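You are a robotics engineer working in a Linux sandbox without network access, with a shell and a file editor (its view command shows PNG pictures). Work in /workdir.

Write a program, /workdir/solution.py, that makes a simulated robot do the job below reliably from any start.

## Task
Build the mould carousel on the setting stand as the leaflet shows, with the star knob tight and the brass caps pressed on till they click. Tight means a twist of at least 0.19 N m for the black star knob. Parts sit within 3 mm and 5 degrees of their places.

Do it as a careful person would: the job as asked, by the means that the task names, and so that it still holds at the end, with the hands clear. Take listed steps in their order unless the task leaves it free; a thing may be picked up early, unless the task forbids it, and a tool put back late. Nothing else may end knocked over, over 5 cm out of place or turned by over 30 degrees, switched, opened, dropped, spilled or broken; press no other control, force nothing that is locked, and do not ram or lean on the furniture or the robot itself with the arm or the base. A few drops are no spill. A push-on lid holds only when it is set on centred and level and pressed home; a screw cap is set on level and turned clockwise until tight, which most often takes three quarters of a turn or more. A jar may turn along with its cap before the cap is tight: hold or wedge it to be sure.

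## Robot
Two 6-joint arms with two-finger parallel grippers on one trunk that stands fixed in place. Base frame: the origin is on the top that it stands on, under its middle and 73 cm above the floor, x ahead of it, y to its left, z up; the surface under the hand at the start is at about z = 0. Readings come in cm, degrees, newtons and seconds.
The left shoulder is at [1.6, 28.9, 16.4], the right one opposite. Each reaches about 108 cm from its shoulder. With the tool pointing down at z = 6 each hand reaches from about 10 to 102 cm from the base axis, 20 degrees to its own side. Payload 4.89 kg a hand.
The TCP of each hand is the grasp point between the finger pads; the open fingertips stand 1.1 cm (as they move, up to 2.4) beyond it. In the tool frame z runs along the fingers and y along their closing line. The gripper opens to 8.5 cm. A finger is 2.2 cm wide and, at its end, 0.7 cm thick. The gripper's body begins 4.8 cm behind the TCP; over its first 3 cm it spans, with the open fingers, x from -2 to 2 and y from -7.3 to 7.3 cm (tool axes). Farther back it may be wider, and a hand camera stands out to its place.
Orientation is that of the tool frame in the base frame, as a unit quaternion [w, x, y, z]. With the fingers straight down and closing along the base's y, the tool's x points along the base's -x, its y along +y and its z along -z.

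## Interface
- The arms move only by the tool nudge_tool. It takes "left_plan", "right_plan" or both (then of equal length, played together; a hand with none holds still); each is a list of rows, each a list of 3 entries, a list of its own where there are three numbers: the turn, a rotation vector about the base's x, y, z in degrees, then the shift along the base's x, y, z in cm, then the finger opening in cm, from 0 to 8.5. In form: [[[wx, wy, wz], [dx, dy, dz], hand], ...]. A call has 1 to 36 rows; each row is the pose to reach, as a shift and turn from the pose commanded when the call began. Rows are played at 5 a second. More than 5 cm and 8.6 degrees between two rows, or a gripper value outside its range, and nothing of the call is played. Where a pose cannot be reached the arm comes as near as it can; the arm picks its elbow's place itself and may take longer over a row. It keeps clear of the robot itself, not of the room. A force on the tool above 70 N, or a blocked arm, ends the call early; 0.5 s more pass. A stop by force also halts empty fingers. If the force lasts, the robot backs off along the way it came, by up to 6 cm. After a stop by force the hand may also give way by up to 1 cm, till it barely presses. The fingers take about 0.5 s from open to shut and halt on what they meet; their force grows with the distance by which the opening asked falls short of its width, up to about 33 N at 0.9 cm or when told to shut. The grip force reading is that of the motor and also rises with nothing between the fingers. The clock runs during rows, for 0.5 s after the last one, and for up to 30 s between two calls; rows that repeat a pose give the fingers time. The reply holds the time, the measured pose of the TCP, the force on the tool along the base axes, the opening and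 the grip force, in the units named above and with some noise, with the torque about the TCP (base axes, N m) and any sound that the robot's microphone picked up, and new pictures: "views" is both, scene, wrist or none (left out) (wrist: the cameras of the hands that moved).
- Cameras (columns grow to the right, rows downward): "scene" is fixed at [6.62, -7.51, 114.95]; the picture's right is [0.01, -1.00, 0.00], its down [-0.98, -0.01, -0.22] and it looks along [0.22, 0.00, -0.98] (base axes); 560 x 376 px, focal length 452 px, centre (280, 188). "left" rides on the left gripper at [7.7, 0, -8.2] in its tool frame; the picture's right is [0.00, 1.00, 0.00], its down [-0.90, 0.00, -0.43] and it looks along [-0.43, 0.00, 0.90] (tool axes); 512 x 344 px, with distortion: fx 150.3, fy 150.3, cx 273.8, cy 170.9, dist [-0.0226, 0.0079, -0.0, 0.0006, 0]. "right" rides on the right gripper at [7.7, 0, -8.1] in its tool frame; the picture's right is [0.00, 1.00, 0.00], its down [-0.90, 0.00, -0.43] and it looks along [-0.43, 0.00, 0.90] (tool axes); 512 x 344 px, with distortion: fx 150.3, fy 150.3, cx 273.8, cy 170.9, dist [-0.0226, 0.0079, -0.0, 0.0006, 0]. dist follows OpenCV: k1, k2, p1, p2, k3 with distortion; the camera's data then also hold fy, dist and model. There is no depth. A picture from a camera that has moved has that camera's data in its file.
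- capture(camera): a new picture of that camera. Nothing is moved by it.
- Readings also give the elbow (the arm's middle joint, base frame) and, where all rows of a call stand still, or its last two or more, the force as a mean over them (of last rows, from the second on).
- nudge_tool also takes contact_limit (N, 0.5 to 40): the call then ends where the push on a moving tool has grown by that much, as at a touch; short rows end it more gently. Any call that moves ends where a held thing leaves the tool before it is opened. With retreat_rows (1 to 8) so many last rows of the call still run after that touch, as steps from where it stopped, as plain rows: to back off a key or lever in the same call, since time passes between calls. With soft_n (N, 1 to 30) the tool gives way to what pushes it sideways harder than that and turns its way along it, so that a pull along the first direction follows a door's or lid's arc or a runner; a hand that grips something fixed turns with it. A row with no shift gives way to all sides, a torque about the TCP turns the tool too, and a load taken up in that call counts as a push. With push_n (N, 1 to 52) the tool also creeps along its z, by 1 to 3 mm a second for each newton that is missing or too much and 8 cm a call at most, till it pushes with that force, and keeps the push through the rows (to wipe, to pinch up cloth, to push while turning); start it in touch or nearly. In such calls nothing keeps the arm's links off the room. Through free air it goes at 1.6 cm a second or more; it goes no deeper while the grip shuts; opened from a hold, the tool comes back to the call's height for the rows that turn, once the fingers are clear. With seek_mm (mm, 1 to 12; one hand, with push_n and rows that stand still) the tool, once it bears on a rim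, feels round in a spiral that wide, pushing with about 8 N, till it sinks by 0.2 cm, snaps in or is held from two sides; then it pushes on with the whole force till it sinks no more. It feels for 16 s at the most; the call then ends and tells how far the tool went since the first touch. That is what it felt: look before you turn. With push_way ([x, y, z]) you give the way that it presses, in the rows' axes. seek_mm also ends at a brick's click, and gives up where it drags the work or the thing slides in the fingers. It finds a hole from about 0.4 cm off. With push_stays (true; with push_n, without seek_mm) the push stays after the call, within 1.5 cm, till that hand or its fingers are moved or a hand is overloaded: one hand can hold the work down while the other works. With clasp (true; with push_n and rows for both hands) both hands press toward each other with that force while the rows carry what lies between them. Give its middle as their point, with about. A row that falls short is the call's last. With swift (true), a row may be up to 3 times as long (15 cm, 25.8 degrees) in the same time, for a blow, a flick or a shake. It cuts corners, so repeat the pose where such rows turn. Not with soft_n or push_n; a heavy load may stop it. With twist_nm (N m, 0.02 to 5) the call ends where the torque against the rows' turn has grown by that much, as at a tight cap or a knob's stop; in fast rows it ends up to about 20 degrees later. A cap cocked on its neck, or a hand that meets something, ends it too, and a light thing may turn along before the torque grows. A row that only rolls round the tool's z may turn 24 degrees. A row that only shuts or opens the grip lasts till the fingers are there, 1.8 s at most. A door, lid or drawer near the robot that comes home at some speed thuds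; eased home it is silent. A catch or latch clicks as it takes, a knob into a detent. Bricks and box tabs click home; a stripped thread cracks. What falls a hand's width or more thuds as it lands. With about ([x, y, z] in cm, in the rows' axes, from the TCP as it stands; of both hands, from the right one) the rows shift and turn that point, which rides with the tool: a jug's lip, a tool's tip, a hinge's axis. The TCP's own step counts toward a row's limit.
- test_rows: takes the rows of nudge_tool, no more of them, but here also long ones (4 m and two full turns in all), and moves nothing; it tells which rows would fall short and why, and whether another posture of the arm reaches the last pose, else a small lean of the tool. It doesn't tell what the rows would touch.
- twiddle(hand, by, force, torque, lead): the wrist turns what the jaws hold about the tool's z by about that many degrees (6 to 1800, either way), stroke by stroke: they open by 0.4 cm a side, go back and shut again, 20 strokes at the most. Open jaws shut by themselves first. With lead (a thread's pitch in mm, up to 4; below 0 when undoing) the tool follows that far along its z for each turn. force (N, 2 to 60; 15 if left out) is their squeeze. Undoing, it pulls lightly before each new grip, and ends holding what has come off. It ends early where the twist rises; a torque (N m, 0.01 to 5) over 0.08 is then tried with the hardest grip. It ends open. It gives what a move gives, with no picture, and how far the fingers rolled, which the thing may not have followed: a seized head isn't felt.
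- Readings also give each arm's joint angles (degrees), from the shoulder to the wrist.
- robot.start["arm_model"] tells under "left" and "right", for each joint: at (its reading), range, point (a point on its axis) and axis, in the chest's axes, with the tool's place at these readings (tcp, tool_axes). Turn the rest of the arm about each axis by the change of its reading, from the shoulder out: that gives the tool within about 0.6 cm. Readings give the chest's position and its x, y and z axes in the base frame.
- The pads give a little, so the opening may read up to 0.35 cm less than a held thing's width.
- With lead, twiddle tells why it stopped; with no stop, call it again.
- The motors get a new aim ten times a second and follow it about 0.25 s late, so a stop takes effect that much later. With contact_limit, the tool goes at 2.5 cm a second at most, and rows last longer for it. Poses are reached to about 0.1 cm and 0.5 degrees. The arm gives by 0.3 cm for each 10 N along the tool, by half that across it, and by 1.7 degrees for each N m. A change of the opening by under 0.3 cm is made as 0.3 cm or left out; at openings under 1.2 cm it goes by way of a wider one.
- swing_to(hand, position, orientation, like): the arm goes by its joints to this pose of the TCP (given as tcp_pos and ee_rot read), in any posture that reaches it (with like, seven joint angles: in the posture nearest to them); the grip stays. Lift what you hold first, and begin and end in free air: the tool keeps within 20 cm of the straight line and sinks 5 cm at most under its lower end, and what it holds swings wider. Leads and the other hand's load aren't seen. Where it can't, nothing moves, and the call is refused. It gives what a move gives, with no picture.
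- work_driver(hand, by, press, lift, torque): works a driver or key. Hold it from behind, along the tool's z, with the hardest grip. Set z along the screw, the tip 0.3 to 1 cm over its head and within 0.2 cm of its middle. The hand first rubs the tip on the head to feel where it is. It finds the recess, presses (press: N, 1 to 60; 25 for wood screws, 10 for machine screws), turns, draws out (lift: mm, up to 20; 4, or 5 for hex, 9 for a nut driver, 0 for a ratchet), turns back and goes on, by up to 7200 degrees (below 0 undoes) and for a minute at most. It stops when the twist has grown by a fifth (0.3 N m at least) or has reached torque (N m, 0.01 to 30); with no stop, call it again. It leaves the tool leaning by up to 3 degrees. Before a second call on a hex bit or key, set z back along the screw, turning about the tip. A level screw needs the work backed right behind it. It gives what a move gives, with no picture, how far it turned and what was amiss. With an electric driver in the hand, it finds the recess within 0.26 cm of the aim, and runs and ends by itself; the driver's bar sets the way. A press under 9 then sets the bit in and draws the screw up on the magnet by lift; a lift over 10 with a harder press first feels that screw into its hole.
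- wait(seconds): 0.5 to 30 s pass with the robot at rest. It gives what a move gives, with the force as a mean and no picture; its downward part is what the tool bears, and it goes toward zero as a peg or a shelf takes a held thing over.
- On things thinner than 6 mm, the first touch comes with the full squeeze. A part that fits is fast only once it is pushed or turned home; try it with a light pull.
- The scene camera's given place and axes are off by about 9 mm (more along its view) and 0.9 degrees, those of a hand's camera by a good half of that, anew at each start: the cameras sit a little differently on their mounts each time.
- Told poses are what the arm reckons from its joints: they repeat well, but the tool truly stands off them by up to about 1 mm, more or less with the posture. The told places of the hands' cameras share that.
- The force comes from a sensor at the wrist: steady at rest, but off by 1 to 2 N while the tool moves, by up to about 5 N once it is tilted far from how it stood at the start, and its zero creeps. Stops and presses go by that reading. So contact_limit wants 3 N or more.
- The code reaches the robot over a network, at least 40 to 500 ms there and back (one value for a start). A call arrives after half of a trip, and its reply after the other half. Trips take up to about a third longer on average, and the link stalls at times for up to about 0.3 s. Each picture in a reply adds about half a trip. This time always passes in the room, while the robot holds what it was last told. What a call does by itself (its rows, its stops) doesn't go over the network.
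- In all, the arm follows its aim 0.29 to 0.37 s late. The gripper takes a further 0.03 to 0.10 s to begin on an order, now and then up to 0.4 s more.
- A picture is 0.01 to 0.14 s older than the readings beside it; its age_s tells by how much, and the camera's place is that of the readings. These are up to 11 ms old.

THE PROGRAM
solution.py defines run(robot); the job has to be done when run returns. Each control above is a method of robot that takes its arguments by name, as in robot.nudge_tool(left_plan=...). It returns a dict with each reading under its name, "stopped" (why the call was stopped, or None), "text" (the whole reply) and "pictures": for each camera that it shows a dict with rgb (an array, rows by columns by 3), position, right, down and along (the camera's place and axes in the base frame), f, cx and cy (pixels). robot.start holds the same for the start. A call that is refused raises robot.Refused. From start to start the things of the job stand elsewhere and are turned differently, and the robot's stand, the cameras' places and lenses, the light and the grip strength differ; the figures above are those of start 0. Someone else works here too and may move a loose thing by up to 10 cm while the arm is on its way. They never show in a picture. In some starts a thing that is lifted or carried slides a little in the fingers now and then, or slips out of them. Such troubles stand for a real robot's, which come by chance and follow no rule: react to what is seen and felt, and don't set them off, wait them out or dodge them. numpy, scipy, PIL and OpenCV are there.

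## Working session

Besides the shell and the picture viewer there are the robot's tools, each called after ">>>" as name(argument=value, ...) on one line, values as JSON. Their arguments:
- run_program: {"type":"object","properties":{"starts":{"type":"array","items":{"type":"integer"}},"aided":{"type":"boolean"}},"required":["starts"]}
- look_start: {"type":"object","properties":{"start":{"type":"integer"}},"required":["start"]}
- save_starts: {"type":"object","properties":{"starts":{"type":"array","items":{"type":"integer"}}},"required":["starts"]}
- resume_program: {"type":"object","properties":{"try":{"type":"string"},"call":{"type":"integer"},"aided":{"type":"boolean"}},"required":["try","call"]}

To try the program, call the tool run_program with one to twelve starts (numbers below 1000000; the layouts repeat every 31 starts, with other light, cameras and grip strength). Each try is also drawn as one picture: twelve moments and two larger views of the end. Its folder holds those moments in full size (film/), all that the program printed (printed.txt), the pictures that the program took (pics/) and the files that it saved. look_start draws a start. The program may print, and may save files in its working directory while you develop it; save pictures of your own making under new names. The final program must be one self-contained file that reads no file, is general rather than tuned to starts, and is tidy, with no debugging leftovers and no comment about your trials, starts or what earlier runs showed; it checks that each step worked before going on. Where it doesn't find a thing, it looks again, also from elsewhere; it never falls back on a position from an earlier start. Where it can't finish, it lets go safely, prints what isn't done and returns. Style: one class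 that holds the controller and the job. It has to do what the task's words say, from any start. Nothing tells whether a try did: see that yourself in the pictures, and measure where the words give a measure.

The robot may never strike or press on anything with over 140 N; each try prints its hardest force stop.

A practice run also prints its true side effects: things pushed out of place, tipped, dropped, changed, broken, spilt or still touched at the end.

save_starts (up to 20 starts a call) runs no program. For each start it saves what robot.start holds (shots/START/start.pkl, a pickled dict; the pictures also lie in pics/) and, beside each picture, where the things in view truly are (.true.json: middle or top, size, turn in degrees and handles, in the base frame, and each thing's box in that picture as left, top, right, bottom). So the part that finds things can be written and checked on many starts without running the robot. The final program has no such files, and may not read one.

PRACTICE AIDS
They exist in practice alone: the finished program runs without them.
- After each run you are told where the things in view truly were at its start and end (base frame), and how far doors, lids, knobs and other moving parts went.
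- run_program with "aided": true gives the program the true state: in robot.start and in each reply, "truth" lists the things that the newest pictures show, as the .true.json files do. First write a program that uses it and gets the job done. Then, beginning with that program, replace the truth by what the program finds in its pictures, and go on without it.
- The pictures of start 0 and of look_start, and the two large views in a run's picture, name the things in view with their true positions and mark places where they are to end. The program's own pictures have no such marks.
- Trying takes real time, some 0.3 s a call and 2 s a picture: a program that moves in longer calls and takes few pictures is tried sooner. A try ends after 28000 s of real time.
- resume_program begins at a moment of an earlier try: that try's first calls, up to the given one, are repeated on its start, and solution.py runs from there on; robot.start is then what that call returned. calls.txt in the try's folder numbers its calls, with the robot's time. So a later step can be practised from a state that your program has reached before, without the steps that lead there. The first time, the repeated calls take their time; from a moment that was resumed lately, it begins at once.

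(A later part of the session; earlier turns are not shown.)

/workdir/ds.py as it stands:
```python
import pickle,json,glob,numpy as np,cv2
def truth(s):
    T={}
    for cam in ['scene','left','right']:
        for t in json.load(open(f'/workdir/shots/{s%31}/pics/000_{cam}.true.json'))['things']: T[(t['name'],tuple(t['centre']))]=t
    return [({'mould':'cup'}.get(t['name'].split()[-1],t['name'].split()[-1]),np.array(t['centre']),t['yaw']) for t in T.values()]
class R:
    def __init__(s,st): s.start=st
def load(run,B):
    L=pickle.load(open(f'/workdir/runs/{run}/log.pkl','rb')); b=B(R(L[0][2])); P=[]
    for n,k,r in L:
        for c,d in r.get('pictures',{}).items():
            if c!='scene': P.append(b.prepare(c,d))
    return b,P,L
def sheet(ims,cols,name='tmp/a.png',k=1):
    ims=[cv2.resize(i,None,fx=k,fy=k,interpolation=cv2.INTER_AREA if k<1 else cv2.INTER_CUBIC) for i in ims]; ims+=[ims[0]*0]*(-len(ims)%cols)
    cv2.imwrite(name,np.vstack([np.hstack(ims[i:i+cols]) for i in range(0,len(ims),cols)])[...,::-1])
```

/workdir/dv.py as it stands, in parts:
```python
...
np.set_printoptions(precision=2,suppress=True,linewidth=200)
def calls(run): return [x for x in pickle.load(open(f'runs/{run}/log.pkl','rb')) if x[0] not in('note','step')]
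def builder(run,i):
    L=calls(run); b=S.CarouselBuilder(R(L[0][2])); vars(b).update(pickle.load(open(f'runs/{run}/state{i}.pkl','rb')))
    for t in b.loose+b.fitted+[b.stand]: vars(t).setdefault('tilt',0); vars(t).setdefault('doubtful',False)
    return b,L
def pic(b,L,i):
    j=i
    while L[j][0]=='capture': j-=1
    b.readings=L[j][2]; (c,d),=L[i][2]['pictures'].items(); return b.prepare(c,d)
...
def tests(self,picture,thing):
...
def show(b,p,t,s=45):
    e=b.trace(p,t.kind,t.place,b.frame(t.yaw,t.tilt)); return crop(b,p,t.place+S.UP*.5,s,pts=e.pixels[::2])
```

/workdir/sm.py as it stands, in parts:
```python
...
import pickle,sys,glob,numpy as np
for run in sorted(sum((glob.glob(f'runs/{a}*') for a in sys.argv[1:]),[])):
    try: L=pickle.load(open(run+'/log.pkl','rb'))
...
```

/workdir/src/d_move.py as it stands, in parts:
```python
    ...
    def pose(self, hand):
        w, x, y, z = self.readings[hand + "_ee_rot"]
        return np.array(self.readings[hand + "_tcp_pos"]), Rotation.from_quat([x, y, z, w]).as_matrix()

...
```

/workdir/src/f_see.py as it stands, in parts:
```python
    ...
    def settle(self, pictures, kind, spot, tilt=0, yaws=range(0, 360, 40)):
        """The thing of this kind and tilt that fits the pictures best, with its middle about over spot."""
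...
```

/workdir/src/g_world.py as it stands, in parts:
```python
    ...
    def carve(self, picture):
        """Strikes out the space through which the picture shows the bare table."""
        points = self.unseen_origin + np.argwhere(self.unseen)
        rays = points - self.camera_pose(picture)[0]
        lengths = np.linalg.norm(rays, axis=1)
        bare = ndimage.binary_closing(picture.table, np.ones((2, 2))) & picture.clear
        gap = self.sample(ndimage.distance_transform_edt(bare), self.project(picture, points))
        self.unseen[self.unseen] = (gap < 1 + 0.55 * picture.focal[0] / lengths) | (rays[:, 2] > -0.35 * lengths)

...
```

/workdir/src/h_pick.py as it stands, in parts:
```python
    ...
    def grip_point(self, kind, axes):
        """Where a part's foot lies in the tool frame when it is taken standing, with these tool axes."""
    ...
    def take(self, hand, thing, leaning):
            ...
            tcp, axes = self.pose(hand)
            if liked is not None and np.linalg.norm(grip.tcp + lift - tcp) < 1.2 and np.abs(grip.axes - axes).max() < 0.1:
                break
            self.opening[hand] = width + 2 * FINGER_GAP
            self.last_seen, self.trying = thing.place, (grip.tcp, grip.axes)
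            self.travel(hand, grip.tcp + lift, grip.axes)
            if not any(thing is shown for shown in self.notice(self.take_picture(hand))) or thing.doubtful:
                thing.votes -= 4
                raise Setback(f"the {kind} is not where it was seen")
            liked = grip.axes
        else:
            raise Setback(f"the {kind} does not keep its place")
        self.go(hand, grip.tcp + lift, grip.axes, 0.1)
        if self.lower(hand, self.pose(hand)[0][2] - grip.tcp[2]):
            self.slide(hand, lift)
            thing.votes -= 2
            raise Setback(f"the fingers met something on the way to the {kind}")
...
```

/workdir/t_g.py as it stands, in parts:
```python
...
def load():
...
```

```bash
cd /workdir && cat > t_mv.py <<'E'
# shows the pictures behind "not where it was seen" setbacks
from dv import *
import sys,glob
ims=[]
for run in sorted(sum((glob.glob(f'runs/{a}*') for a in sys.argv[1:]),[])):
    try: A=pickle.load(open(run+'/log.pkl','rb'))
    except Exception: continue
    c=0; st=None
    for n,k,r in A:
        if n=='step': st=k[0]
        elif n=='note':
            if k[0]=='SETBACK' and 'not where' in k[1]:
                kind=k[1].split()[1]; b,L=builder(run[5:],st); p=pic(b,L,c); h=p.camera; tcp,ax=b.pose(h)
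                spot=(tcp+ax@b.grip_point(kind,ax))*[1,1,0]
                s=b.settle([p],kind,spot); T=tests(b,p,s)
                if 'face=0.0' not in T or 'table=1.0' not in T:
                    print(run[9:],c,kind,T); im=show(b,p,s,70); cv2.putText(im,f'{run[14:]} #{c}',(3,14),0,.5,(255,255,0)); ims.append(im)
                else: print(run[9:],c,kind,'bare table')
        elif n!='start': c+=1
if ims: sheet(ims,6,k=.9)
E
python3 t_mv.py 023
```

```text
start24 302 ring bare table
start26 39 collar bare table
start28 255 ring share=1.00 face=0.00 inner=0.09 table=0.88 carr=0.12 edge=0.06 shade=-0.01 hole=0.05 g=0.01 b=0.02 lev=57.81
start29 67 cap share=1.00 face=0.00 inner=0.00 table=0.85 carr=0.00 edge=0.09 shade=0.02 hole=0.01 g=-0.01 b=-0.02 lev=83.94
start30 78 cap share=1.00 face=0.00 inner=0.00 table=0.72 carr=0.00 edge=0.11 shade=-0.03 hole=-0.00 g=0.01 b=0.01 lev=81.43
start46 102 washer share=1.00 face=0.44 inner=0.53 table=0.91 carr=0.09 edge=0.68 shade=0.35 hole=0.66 g=-0.08 b=-0.25 lev=243.81
start46 122 knob share=1.00 face=1.00 inner=0.35 table=0.76 carr=0.13 edge=0.28 shade=-0.37 hole=-0.05 g=-0.13 b=-0.04 lev=59.82 lobed=-0.10
start52 261 ring bare table
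```

View /workdir/tmp/a.png

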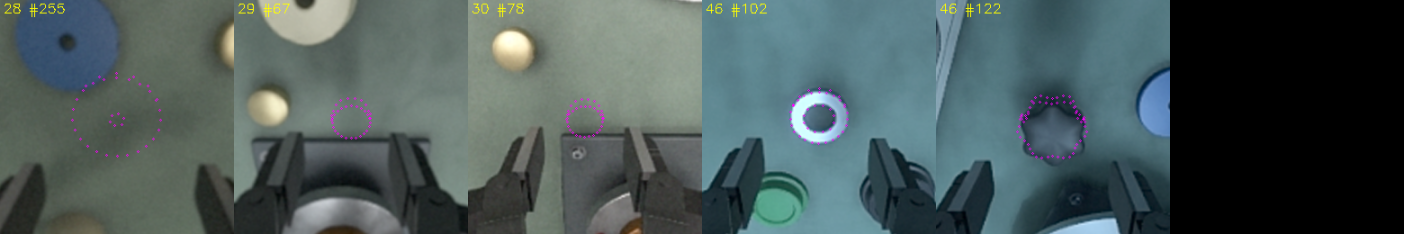

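```bash
cd /workdir && wc -l src/*.py && cat mk.sh mkfinal.sh && cat src/a_head.py src/b_class.py
```

```text
   85 src/a_head.py
   27 src/b_class.py
  132 src/c_kin.py
  290 src/d_move.py
   96 src/e_pic.py
  295 src/f_see.py
  255 src/g_world.py
  234 src/h_pick.py
  324 src/i_fit.py
 1738 total
#!/bin/bash
cat src/*.py "$@" > solution.py
#!/bin/bash
cat src/*.py final_tail.py | grep -v '^ *self\.note(' > ${1:-solution.py}
"""Builds the mould carousel on its setting stand with two arms and their wrist cameras.

Lengths are in cm, forces in N and angles in degrees (joint angles in radians).
Positions are in the base frame unless a name says otherwise.
"""
from collections import Counter, namedtuple
from contextlib import suppress
from functools import cache
from types import SimpleNamespace

import cv2
import numpy as np
from scipy import ndimage
from scipy.optimize import least_squares
from scipy.sparse.csgraph import shortest_path
from scipy.spatial import cKDTree
from scipy.spatial.transform import Rotation

UP, RADIUS = np.array([0.0, 0.0, 1.0]), np.array([0.0, 0.0, 0.0, 1.0])
HANDS = ("left", "right")

# The arms. The left one is the mirror image of the right one.
MIRROR = {"left": np.array([1.0, -1.0, 1.0]), "right": np.ones(3)}
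SHOULDER = np.array([6.0, -42.0, 16.4])
UPPER_ARM, FOREARM, WRIST_OFFSET, WRIST_LINK, TOOL_LENGTH = 42.5, 39.2, 13.4, 10.0, 24.2
JOINT_RANGE = np.radians([[-168.5, 168.5], [-85, 105], [18, 157], [-55, 265], [20, 160], [-172, 172]])
JOINT_LEVERS = np.array([20, 20, 20, 10, 10, 5])
PARKED = np.radians([0, -22, 42, 20, 90, 0])
LENS = np.array([7.7, 0.0, -8.2])
PALM = 4.8
MAST = np.array([[0, 0, 3, 5.5], [0, 0, 9, 5.5], [5, 0, 13, 4.5], [-2, 0, 16, 5], [-5, 0, 26, 5],
                 [-7, 0, 35, 5], [-9, 0, 44, 5], [-11, 0, 53, 5], [-13, 0, 62, 5], [-14, 0, 71, 6],
                 [-13, 0, 84, 13]], float)

# Least gaps that planned poses keep, and the further gap kept on the way.
WALL_MARGIN, THING_MARGIN, ROBOT_MARGIN, ELBOW_MARGIN, FOREARM_MARGIN = 0.9, 0.15, 3.0, 0.6, 1.2
TRAVEL_MARGIN = 1.6
# The arm itself refuses to bring its hand near its foot, base, shoulder and upper arm. The gap that it
# wants is the sum of one for that link and one for the fingers, the gripper's body or the camera.
LINK_GAPS, HAND_GAPS = np.repeat([4.7, 2.9, 0.5, 4.1], [1, 3, 3, 11]), np.repeat([0, 1.5, -2.0], [36, 2, 2])
UNSURVEYED_HEIGHT = 27.0
LEAFLET_WIDTH, LEAFLET_LENGTH, LEAFLET_SLOPE = 42.0, 31.0, 60.0

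# Views that cover the table: hand, x, distance from the side wall (None: by the right arm's foot), yaw.
SURVEY_VIEWS = [("right", 22, 20, -90), ("right", 42, 18, 0), ("right", 58, 20, -30), ("right", 35, 42, 90),
                ("right", 22, 45, 170), ("left", 50, 88, 0), ("left", 30, 85, 90), ("left", 25, 60, 180),
                ("left", 45, 55, -60), ("left", 25, None, -140)]

# The parts: radius at the foot and at the top, height, radius of the bore, width between the pads,
# height of the fingertips over the foot when held, height of the foot when fitted, and colour.
# A colour is a range of greenness and one of blueness, both as log ratios against the table's tint.
Part = namedtuple("Part", "foot top height bore width hold seat colour")
GREY = (-0.25, -0.055, -0.17, 0.17)
PARTS = {
    "collar": Part(2.2, 2.14, 1.0, 1.03, 4.4, 0.15, 4.0, (-0.2, 0.05, -2.0, -0.33)),
    "plate": Part(9.33, 9.33, 0.6, 0.0, 4.0, 1.9, 5.0, GREY),
    "sleeve": Part(1.6, 1.56, 3.0, 0.98, 3.2, 1.0, 8.6, (-2.0, -0.14, -3.0, -0.2)),
    "washer": Part(1.9, 1.87, 0.8, 1.02, 3.8, 0.15, 11.6, GREY),
    "knob": Part(2.25, 2.25, 3.2, 0.0, 4.3, 1.2, 12.4, GREY),
    "ring": Part(2.6, 2.55, 0.9, 0.4, 5.2, 0.15, 5.6, (-0.4, 0.05, 0.2, 2.0)),
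    "cup": Part(2.3, 1.86, 4.6, 0.38, 4.1, 2.2, 6.5, (-0.11, 0.06, -0.45, -0.12)),
    "cap": Part(1.3, 1.23, 1.4, 0.0, 2.6, 0.25, 11.1, (-0.11, 0.09, -0.7, -0.13)),
    "stand": Part(9.2, 6.5, 0.65, 0.0, 0.0, 0.0, 0.0, GREY),
}
COUNTS = {"collar": 1, "plate": 1, "sleeve": 1, "washer": 1, "knob": 1, "ring": 5, "cup": 5, "cap": 5}
# The leaflet's steps: a part and the number of its pin on the plate, or None for the spindle.
STEPS = [(kind, pin if count > 1 else None) for kind, count in COUNTS.items() for pin in range(count)]

# How a fallen part may lie. For each tilt: the height of its foot's middle, and of the fingertips that take it.
FALLEN = {"sleeve": {90: (1.6, 0.3)}, "cup": {95.5: (2.29, 0.8), 180: (4.6, 2.2)},
          "cap": {90: (1.3, 0.15), 180: (1.4, 0.25)}, "knob": {90: (2.0, 0.6), 180: (3.2, 0.2)}}
HUB_RADIUS, HUB_HEIGHT = 2.0, 3.6
PIN_CIRCLE, PIN_RADIUS, PIN_HEIGHT = 6.6, 0.3, 7.0
INDEX_CIRCLE, INDEX_TOP = 3.5, 6.1
DISC_RADIUS, DISC_TOP, SPINDLE_RADIUS, SPINDLE_TOP, STUD_RADIUS, STUD_TOP = 4.46, 4.0, 0.9, 11.9, 0.4, 13.15
KNOB_DIP, KNOB_RIM, KNOB_UNDERSIDE, KNOB_HUB, CAP_RIM, CAP_SOCKET = 0.38, 2.98, 1.8, 1.3, 1.26, 0.39
FINGER_HALF_WIDTH, FINGER_GAP = 1.1, 0.8
CLEAR_RADIUS, HOVER = 13.5, 2.5
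THREAD_PITCH, KNOB_TWIST = 0.125, 0.28
PITCHES, TURNING_PITCHES = (0, -15, 15, -30, 30, -45, 45), np.arange(-40, 71, 5)
FIFTHS = np.arange(5) * 72.0

# An outline's points lie on the top edge, the bottom edge, a mark on either face (such as a bore), or a flank.
TOP_EDGE, BOTTOM_EDGE, MARK, UNDER_MARK, FLANK = range(5)


class Setback(Exception):
    """A step did not work; the message says what was seen or felt."""


class CarouselBuilder:
    """The controller of both arms and the job itself."""

    def __init__(self, robot):
        self.robot = robot
        self.readings = robot.start
        self.random = np.random.default_rng(0)
        self.opening = {hand: 8.5 for hand in HANDS}
        self.mount = {camera: np.zeros(6) for camera in HANDS}
        self.table_tint = {}
        self.back_wall = self.side_wall = None
        self.leaflet = self.clutter = self.stand = None
        self.unseen = self.unseen_origin = None
        self.spindle = {}
        self.last_seen = self.trying = None
        self.failed_poses = []
        self.leeway = 0.0
        self.loose = []
        self.fitted = []
        self.held = None
        self.clicked = False
        self.twist_zero = 0.0
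```

```bash
cd /workdir && cat src/c_kin.py src/d_move.py
```

```text
    # ------------------------------------------------------------------ geometry

    @staticmethod
    def turn(rotation_vector):
        return Rotation.from_rotvec(rotation_vector, degrees=True).as_matrix()

    @staticmethod
    def turn_between(before, after):
        return Rotation.from_matrix(after @ before.T).as_rotvec(degrees=True)

    @staticmethod
    def heading(degrees):
        """Level unit vectors in these directions."""
        angle = np.radians(degrees)
        return np.stack([np.cos(angle), np.sin(angle), 0 * angle], -1)

    @staticmethod
    def frame(yaw, tilt=0.0):
        """Axes that are tilted about y and then turned about the vertical."""
        return Rotation.from_euler("ZY", np.stack(np.broadcast_arrays(yaw, tilt), -1), degrees=True).as_matrix()

    @staticmethod
    def yaw_of(axes):
        return np.degrees(np.arctan2(-axes[0, 1], axes[1, 1]))

    @classmethod
    def tool(cls, yaw, pitch=0.0):
        """Tool axes: fingers down, the camera looking toward yaw, leant about the closing line."""
        return cls.frame(yaw, pitch) * [-1, 1, -1]

    @staticmethod
    def posture(kind, tilt):
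        """The heights of a part's foot, and of the fingertips that take it, when it rests at this tilt."""
        return FALLEN[kind][tilt] if tilt else (0.0, PARTS[kind].hold)

    @classmethod
    def middle(cls, thing):
        """The spot under the middle of a thing, on what it rests on."""
        return thing.place - cls.foot_for(thing.kind, 0.0, thing.yaw, thing.tilt)

    @classmethod
    def foot_for(cls, kind, spot, yaw, tilt):
        """Where the foot of a part is that rests at this yaw and tilt with its middle over spot."""
        lever = PARTS[kind].height / 2 * cls.frame(yaw, tilt)[..., 2] * [1, 1, 0]
        return spot + cls.posture(kind, tilt)[0] * UP - lever

    @staticmethod
    def extent(thing):
        """Radius and height of an upright cylinder round a thing's middle that covers it."""
        part = PARTS[thing.kind]
        if 0 < thing.tilt < 180:
            return np.hypot(part.foot, part.height / 2) - 0.2, 2 * part.foot
        return part.foot, part.height

    @staticmethod
    def fingertip(opening):
        """How far the fingertips stand beyond the TCP at this opening."""
        return np.sqrt(5.75 ** 2 - (opening / 2 - 0.55) ** 2) - 3.3

    @staticmethod
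    def arm_shape(hand, joints):
        """TCP, tool axes and covering spheres (x, y, z, r) of an arm for rows of joint angles."""
        pan, lift, elbow_bend, pitch, yaw, roll = np.atleast_2d(joints).T[..., None]
        ahead = np.hstack([np.cos(pan), np.sin(pan), 0 * pan])
        inward = np.cross(UP, ahead)

        def leaning(angle):
            return np.sin(angle) * ahead + np.cos(angle) * UP

        shoulder = SHOULDER + 0 * ahead
        elbow = shoulder + UPPER_ARM * leaning(lift)
        wrist = elbow + FOREARM * leaning(lift + elbow_bend)
        droop = lift + elbow_bend - pitch
        link = leaning(droop + np.pi / 2)
        z = np.cos(yaw) * inward - np.sin(yaw) * leaning(droop)
        x = -np.cos(roll) * link - np.sin(roll) * np.cross(z, link)
        knee = wrist + WRIST_OFFSET * inward
        head = knee + WRIST_LINK * link
        capsules = [(shoulder - 11.4 * UP, shoulder, 6.3, 1),
                    (shoulder - 7 * UP, shoulder + 2 * UP, 6.2, 3),
                    (shoulder + 7 * inward, shoulder + 15.8 * inward, 6.2, 3),
                    (shoulder + 13.8 * inward, elbow + 13.8 * inward, 5.3, 11),
                    (elbow + 2.7 * inward, elbow + 14.7 * inward, 5.8, 3),
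                    (elbow + 0.7 * inward, wrist + 0.7 * inward, 4.3, 11),
                    (wrist + 1.3 * inward + leaning(lift + elbow_bend), wrist, 7.0, 1),
                    (knee - 1.2 * link, knee, 5.2, 1),
                    (wrist - 1.3 * inward, wrist + 12.7 * inward, 4.4, 4),
                    (knee - link, head + link, 4.4, 4),
                    (head - 2 * z, head + 11 * z, 4.4, 5)]
        centres = np.concatenate([a[:, None] + np.linspace(0, 1, n)[:, None] * (b - a)[:, None]
                                  for a, b, _, n in capsules], 1) * MIRROR[hand]
        radii = np.concatenate([[r] * n for _, _, r, n in capsules])
        spheres = np.dstack([centres, np.broadcast_to(radii, centres.shape[:2])])
        tcp, x, z = (v * MIRROR[hand] for v in (head + TOOL_LENGTH * z, x, z))
        return tcp, np.stack([x, np.cross(z, x), z], 2), spheres

    @staticmethod
    def joints_for(hand, tcp, axes):
        """Joint angles for rows of poses; a row is NaN where the pose is out of reach."""
        x, z = (np.reshape(axes, (-1, 3, 3))[:, :, k] * MIRROR[hand] for k in (0, 2))
        head = np.atleast_2d(tcp) * MIRROR[hand] - TOOL_LENGTH * z - SHOULDER

        def dot(a, b):
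            return (a * b).sum(1)

        with np.errstate(invalid="ignore"):
            pan = np.arctan2(head[:, 1], head[:, 0]) - np.arcsin(WRIST_OFFSET / np.hypot(*head.T[:2]))
            ahead = np.stack([np.cos(pan), np.sin(pan), 0 * pan], 1)
            yaw = np.arccos(dot(z, np.cross(UP, ahead)))
            droop = np.arctan2(-dot(z, ahead), -z[:, 2])
            link = np.cos(droop)[:, None] * ahead - np.sin(droop)[:, None] * UP
            out, high = dot(head - WRIST_LINK * link, ahead), (head - WRIST_LINK * link)[:, 2]
            bend = np.arccos((out ** 2 + high ** 2 - UPPER_ARM ** 2 - FOREARM ** 2)
                             / (2 * UPPER_ARM * FOREARM))
            lift = np.arctan2(out, high) - np.arctan2(FOREARM * np.sin(bend),
                                                      UPPER_ARM + FOREARM * np.cos(bend))
            roll = np.arctan2(-dot(x, np.cross(z, link)), -dot(x, link))
        joints = np.stack([pan, lift, bend, lift + bend - droop, yaw, roll], 1)
        joints[~((joints > JOINT_RANGE[:, 0]) & (joints < JOINT_RANGE[:, 1])).all(1)] = np.nan
        return joints

    @classmethod
    def hand_spheres(cls, opening):
        """Spheres (x, y, z, r) in the tool frame that cover the gripper and its camera."""
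        tip, half = cls.fingertip(opening), opening / 2
        side = [(x, half + 0.38, tip - h, 0.45) for x in (-0.7, 0, 0.7) for h in (0.4, 1.1, 1.8)]
        side += [(x, half + y, tip - h, r) for x in (-0.55, 0.55)
                 for y, h, r in ((0.7, 2.7, 0.85), (1.1, 3.8, 1.0), (2.2, 5.1, 1.1))]
        side += [(0, 5.6, -6.6, 1.7), (0, 5.6, -8.8, 1.7), (0, half / 2 + 1.2, -6.2, 2.0)]
        middle = [(0, 0, -6.8, 2.0), (0, 0, -10.2, 4.0), (8.2, 0, -9.3, 3.1), (5, 0, -12.5, 2.3)]
        return np.vstack([side, np.array(side) * [1, -1, 1, 1], middle])

    # ------------------------------------------------------------------ keeping clear

    def room_distance(self, points):
        """Distance of points to the walls and the leaflet."""
        distance = np.minimum(self.back_wall - points[..., 0], points[..., 1] - self.side_wall)
        if self.leaflet is None:
            return distance
        local = (points - self.leaflet.place) @ self.turn(self.leaflet.yaw * UP)
        slope = np.radians(LEAFLET_SLOPE)
        before = local[..., 2] * np.cos(slope) - local[..., 0] * np.sin(slope)
        above = local[..., 2] - LEAFLET_LENGTH * np.sin(slope)
        beside = np.abs(local[..., 1]) - LEAFLET_WIDTH / 2
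        return np.minimum(distance, self.distance_outside(np.maximum(before, above), beside) + 0.3)

    @staticmethod
    def distance_outside(*beyond):
        """Distance to a body, from how far points lie beyond its bounds in ways that stand square to each other."""
        beyond = np.stack(beyond, -1)
        return np.linalg.norm(np.maximum(beyond, 0), axis=-1) + np.minimum(beyond.max(-1), 0)

    def foot_distance(self, points):
        """Distance of points to the stand's square foot."""
        x, y, z = np.moveaxis((points - self.stand.place) @ self.frame(self.stand.yaw), -1, 0)
        half = PARTS["stand"].top
        return self.distance_outside(np.abs(x) - half, np.abs(y) - half, z - PARTS["stand"].height)

    def things_distance(self, points, ignore=()):
        """Distance of points to what stands on the table; before the survey, to all it might be."""
        if self.clutter is None:
            return points[..., 2] - UNSURVEYED_HEIGHT
        distance = np.minimum(self.clutter.query(points, distance_upper_bound=14)[0], 14)
        distance = np.minimum(distance - 0.7 - 0.1 * np.clip(points[..., 2], 0, 13), self.foot_distance(points))
        for post in self.posts(ignore):
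            distance = np.minimum(distance, self.post_distance(points, *post))
        return distance

    def post_distance(self, points, x, y, radius, bottom, top):
        return self.distance_outside(np.hypot(points[..., 0] - x, points[..., 1] - y) - radius,
                                     np.maximum(points[..., 2] - top, bottom - points[..., 2]))

    def clearance(self, hand, joints, opening, ignore=(), load=None, other=PARKED, floor=-9.0):
        """Room to spare, beyond the least margins, for rows of joint angles (-99: out of reach).

        The fingers and their load have to stay over floor, the bulkier links over the table.
        """
        joints = np.atleast_2d(joints)
        if len(joints) > 100:
            return np.concatenate([self.clearance(hand, some, opening, ignore, load, other, floor)
                                   for some in np.array_split(joints, len(joints) // 50)])
        result = np.full(len(joints), -99.0)
        reached = np.isfinite(joints).all(1)
        if not reached.any():
            return result
        tcp, axes, arm = self.arm_shape(hand, joints[reached])

        def placed(spheres, origin, frame):
            centres = origin[:, None] + np.einsum("nij,kj->nki", frame, spheres[:, :3])
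            return np.dstack([centres, np.broadcast_to(spheres[:, 3], centres.shape[:2])])

        def apart(a, b):
            between = np.sqrt(sum((a[:, :, None, k] - b[:, None, :, k]) ** 2 for k in range(3)))
            return (between - a[:, :, None, 3] - b[:, None, :, 3]).min((1, 2))

        shape = self.hand_spheres(opening)
        gripper = placed(shape if load is None else np.vstack([shape, load]), tcp, axes)
        other_tcp, other_axes, other_arm = self.arm_shape(self.other(hand), other)
        neighbour = np.hstack([other_arm, placed(self.hand_spheres(8.5), other_tcp, other_axes)])
        moving, front = np.hstack([arm[:, 4:], gripper]), np.hstack([arm[:, 28:], gripper])
        solid = gripper[:, :len(shape)]
        bulky = np.hstack([arm[:, 21:], solid[:, shape[:, 3] > 1]])
        guarded = np.hstack([arm[:, 38:], solid + HAND_GAPS[:, None] * RADIUS])
        result[reached] = np.min([
            (self.room_distance(moving[..., :3]) - moving[..., 3]).min(1) - WALL_MARGIN,
            (self.things_distance(front[..., :3], ignore) - front[..., 3]).min(1) - THING_MARGIN,
            (bulky[..., 2] - bulky[..., 3]).min(1) - THING_MARGIN,
            (gripper[..., 2] - gripper[..., 3]).min(1) - floor,
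            apart(moving, neighbour) - ROBOT_MARGIN + self.leeway,
            apart(front, MAST[None]) - ROBOT_MARGIN + self.leeway,
            apart(arm[:, 4:28], MAST[None]) - ELBOW_MARGIN,
            apart(guarded, arm[:, :18] + LINK_GAPS[:, None] * RADIUS) + self.leeway,
            3 * (np.hypot(*(tcp - TOOL_LENGTH * axes[:, :, 2] - SHOULDER * MIRROR[hand]).T[:2]) - WRIST_OFFSET - 0.4),
            apart(gripper, arm[:, :18]) - FOREARM_MARGIN,
            apart(solid, arm[:, 21:32]) - FOREARM_MARGIN], 0)
        return result

    def waypoints(self, hand, start, goal):
        """Joint angles that a way may lead through: over its ends, round the stand and some in between."""
        tcp, axes, _ = self.arm_shape(hand, [start, goal])
        nodes = []
        for k in (0, 1):
            spread = self.random.normal(0, 1, (40, 3)) * self.random.uniform(2, 14, (40, 1))
            spread[:, 2] = np.abs(spread[:, 2])
            spread = np.vstack([np.outer([2, 5, 9, 14, 20, 30], UP), spread])
            nodes.append(self.joints_for(hand, tcp[k] + spread, axes[k]))
        if self.held is not None:
            round_stand = self.stand.place + CLEAR_RADIUS * self.heading(np.arange(0, 360, 30.0)) + tcp[1, 2] * UP
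            nodes.append(self.joints_for(hand, round_stand, axes[1]))
        between = start + self.random.uniform(0, 1, (30, 1)) * (goal - start)
        between[:, :3] += self.random.normal(0, 0.35, (30, 3))
        between[:, 3] = between[:, 1] + between[:, 2]
        inside = ((between > JOINT_RANGE[:, 0]) & (between < JOINT_RANGE[:, 1])).all(1)
        return np.vstack([start, goal, *nodes, between[inside]])

    def route(self, hand, goal):
        """Joint waypoints of a free way to the goal, by a lazily checked roadmap; loads go round the carousel."""
        start, load = self.joints(hand), self.load_spheres(hand)

        def room(joints):
            return self.clearance(hand, joints, self.opening[hand], load=load,
                                  other=self.joints(self.other(hand)), floor=1.0)

        nodes = self.waypoints(hand, start, goal)
        spare = np.minimum(room(nodes), TRAVEL_MARGIN)
        keep = (spare > min(spare[:2].min(), TRAVEL_MARGIN - 0.01)) | (np.arange(len(nodes)) < 2)
        nodes, spare = nodes[keep], spare[keep]
        places = self.arm_shape(hand, nodes)[0]
        lengths = np.linalg.norm(places[:, None] - places, axis=2)
        strides = lengths + 3 + np.linalg.norm((nodes[:, None] - nodes) * JOINT_LEVERS, axis=2)
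        cost = strides.copy()
        if load is not None and self.plate():
            ways = np.linspace(places[:, None, :2], places[:, :2], 20) - self.stand.place[:2]
            cost += 6 * lengths * (np.linalg.norm(ways, axis=-1) < PARTS["plate"].foot + 2).mean(0)
        checked = set()
        for _ in range(400):
            before = shortest_path(cost, indices=0, return_predecessors=True)[1]
            if before[1] < 0:
                break
            way = [1]
            while way[-1]:
                way.append(before[way[-1]])
            for a, b in zip(way, way[1:]):
                if (a, b) in checked:
                    continue
                share = np.linspace(0, 1, int(strides[a, b] / 2) + 4)
                gone = lengths[a, b] * share
                need = np.minimum(np.minimum(spare[a] + 0.2 * gone, spare[b] + 0.2 * gone[::-1]),
                                  TRAVEL_MARGIN if min(a, b) > 1 else max(spare[a], spare[b]))
                if (room(nodes[a] + share[:, None] * (nodes[b] - nodes[a])) < need - 0.25).any():
                    cost[a, b] = cost[b, a] = np.inf
                    break
                checked.add((a, b))
            else:
                return nodes[way[::-1]]
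        return self.cramped_route(hand, nodes[:2], room)

    def cramped_route(self, hand, ends, room):
        """Joint waypoints of a way through a cramped place, by two random trees that grow toward each other."""
        spare = room(ends)

        def free_steps(a, b):
            steps = np.linspace(a, b, int(np.linalg.norm((b - a) * JOINT_LEVERS) / 0.6) + 2)[1:]
            away = np.linalg.norm((steps[:, None] - ends) * JOINT_LEVERS, axis=2)
            need = np.minimum((spare + 0.05 * away).min(1), 0.6) - 0.25
            for first in range(0, len(steps), 12):
                tight = np.flatnonzero(room(steps[first:first + 12]) < need[first:first + 12])
                if len(tight):
                    return steps[:first + tight[0]], False
            return steps, True

        def grow(tree, target):
            way = min(tree, key=lambda one: np.linalg.norm((one[-1] - target) * JOINT_LEVERS))
            steps, arrived = free_steps(way[-1], target)
            if len(steps):
                tree.append(way + [steps[-1 if arrived else len(steps) // 2]])
            return arrived

        trees = [[[end]] for end in ends]
        for turn in range(3000):
            tree, other = trees[turn % 2], trees[1 - turn % 2]
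            stray = self.random.normal(0, self.random.uniform(0.1, 0.8), 6) * (self.random.uniform(0, 1, 6) < 0.6)
            grow(tree, np.clip(tree[self.random.integers(len(tree))][-1] + stray, *JOINT_RANGE.T))
            if grow(other, tree[-1][-1]):
                way, short = trees[0][-1] + trees[1][-1][::-1], [ends[0]]
                while len(way) > 1:
                    way = way[next((k for k in range(len(way) - 1, 1, -1) if free_steps(way[0], way[k])[1]), 1):]
                    short.append(way[0])
                return np.array(short)
        raise Setback(f"no free way for the {hand} arm")

    # ------------------------------------------------------------------ moving

    @staticmethod
    def other(hand):
        return HANDS[1 - HANDS.index(hand)]

    def pose(self, hand):
        w, x, y, z = self.readings[hand + "_ee_rot"]
        return np.array(self.readings[hand + "_tcp_pos"]), Rotation.from_quat([x, y, z, w]).as_matrix()

    def joints(self, hand):
        return np.radians(np.delete(self.readings[hand + "_joint angles"], 2))

    def play(self, hand, rows, **options):
        """Plays rows of (turn, shift) with the hand's present opening."""
        plan = [[[float(v) for v in turn], [float(v) for v in shift], float(self.opening[hand])]
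                for turn, shift in rows]
        try:
            self.readings = self.robot.nudge_tool(**{hand + "_plan": plan}, views="none", **options)
        except self.robot.Refused as refusal:
            raise Setback(f"a move was refused: {refusal}") from refusal
        self.clicked |= self.readings.get("heard") == "snap"
        return self.readings

    def slide(self, hand, shift, turn=(0, 0, 0), step=4.0, rest=1, **options):
        """Moves straight by this shift and turn, in rows no longer than step."""
        count = int(np.ceil(max(np.linalg.norm(shift) / step, np.linalg.norm(turn) / 8, 1)))
        count = min(count, 36 - rest)
        shares = np.minimum(np.arange(1, count + rest + 1) / count, 1)
        return self.play(hand, [(np.multiply(turn, s), np.multiply(shift, s)) for s in shares], **options)

    def lower(self, hand, depth):
        """Goes down by this depth, slowest at both ends; tells whether something was met."""
        shares = (1 - np.cos(np.linspace(0, np.pi, int(np.clip(10 + 2.5 * depth, 6, 35))))) / 2
        rows = [((0, 0, 0), -depth * share * UP) for share in [*shares[1:], 1]]
        return bool(self.play(hand, rows, contact_limit=5)["stopped"])

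    def go(self, hand, tcp, axes, within=0.25, step=4.0):
        """Moves straight to a pose near by and corrects until it is reached."""
        for _ in range(4):
            now, now_axes = self.pose(hand)
            shift, turn = tcp - now, self.turn_between(now_axes, axes)
            if np.linalg.norm(shift) < within and np.linalg.norm(turn) < 0.2 + 3 * within:
                return
            if self.slide(hand, shift, turn, step)["stopped"]:
                raise Setback(self.readings["stopped"])
        if np.linalg.norm(tcp - self.pose(hand)[0]) > 0.3:
            raise Setback(f"the {hand} hand fell short of its pose")

    def follow(self, hand, waypoints):
        """Drives along joint waypoints, more gently with a load, in as few calls as the row limits allow."""
        poses, step = [], 4.4 if self.held is None else 2.6
        for a, b in zip(waypoints, waypoints[1:]):
            tcp, axes, _ = self.arm_shape(hand, np.linspace(a, b, 30))
            stride = np.linalg.norm(np.diff(tcp, axis=0), axis=1).max() / step
            swing = max(np.linalg.norm(self.turn_between(*pair)) for pair in zip(axes, axes[1:])) / 7.8
            count = int(29 * max(stride, swing)) + 1
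            shares = np.minimum(np.arange(1, count + 2) / count, 1)
            poses += zip(*self.arm_shape(hand, a + shares[:, None] * (b - a))[:2])
        while poses:
            now, now_axes = self.pose(hand)
            rows = []
            while poses and len(rows) < 36 and (not rows or np.linalg.norm(rows[-1][0]) < 150):
                tcp, axes = poses.pop(0)
                rows.append((self.turn_between(now_axes, axes), tcp - now))
            if self.play(hand, rows)["stopped"]:
                raise Setback(self.readings["stopped"])
            now, now_axes = self.pose(hand)
            if np.linalg.norm(tcp - now) > 0.55 or np.linalg.norm(self.turn_between(now_axes, axes)) > 2:
                raise Setback(f"the {hand} arm fell short on its way")

    def parked(self, hand):
        return np.abs(self.joints(hand) - PARKED)[:5].max() < 0.05

    def park(self, hand):
        if not self.parked(hand):
            self.follow(hand, self.route(hand, np.append(PARKED[:5], self.joints(hand)[5] / 2)))

    def travel(self, hand, tcp, axes):
        """Goes to a pose by a free way, with the other arm parked."""
        goal = self.joints_for(hand, tcp, axes)[0]
        if not np.isfinite(goal).all():
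            raise Setback(f"a pose is out of the {hand} arm's reach")
        self.park(self.other(hand))
        self.follow(hand, self.route(hand, goal))

    def push(self, hand, force, **options):
        """Creeps along the fingers till the tool pushes with this force."""
        return self.play(hand, [((0, 0, 0), (0, 0, 0))] * (3 if options else 12), push_n=force, **options)

    def set_fingers(self, hand, opening):
        self.opening[hand] = float(np.clip(opening, 0, 8.5))
        self.slide(hand, (0, 0, 0))

    def go_and_look(self, hand, target, yaw, height):
        """A picture from over a spot, as near to the wanted view as the camera can get, or None."""
        yaws = yaw + np.arange(-180, 180, 20.0)
        offsets = np.vstack([np.zeros(3)] + [r * self.heading(np.arange(0, 360, 45.0)) for r in (5, 10, 17, 26)])
        yaws, offsets = np.repeat(yaws, len(offsets)), np.tile(offsets, (len(yaws), 1))
        order = np.argsort(np.linalg.norm(offsets, axis=1) + 0.15 * np.abs(yaws - yaw))
        places = np.append(target[:2], height) + offsets
        for some in np.array_split(order, 12):
            joints = self.joints_for(hand, places[some], self.tool(yaws[some]))
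            free = some[self.clearance(hand, joints, self.opening[hand]) > 1]
            if len(free):
                with suppress(Setback):
                    self.travel(hand, places[free[0]], self.tool(yaws[free[0]]))
                    return self.take_picture(hand)
                break
        return None
```

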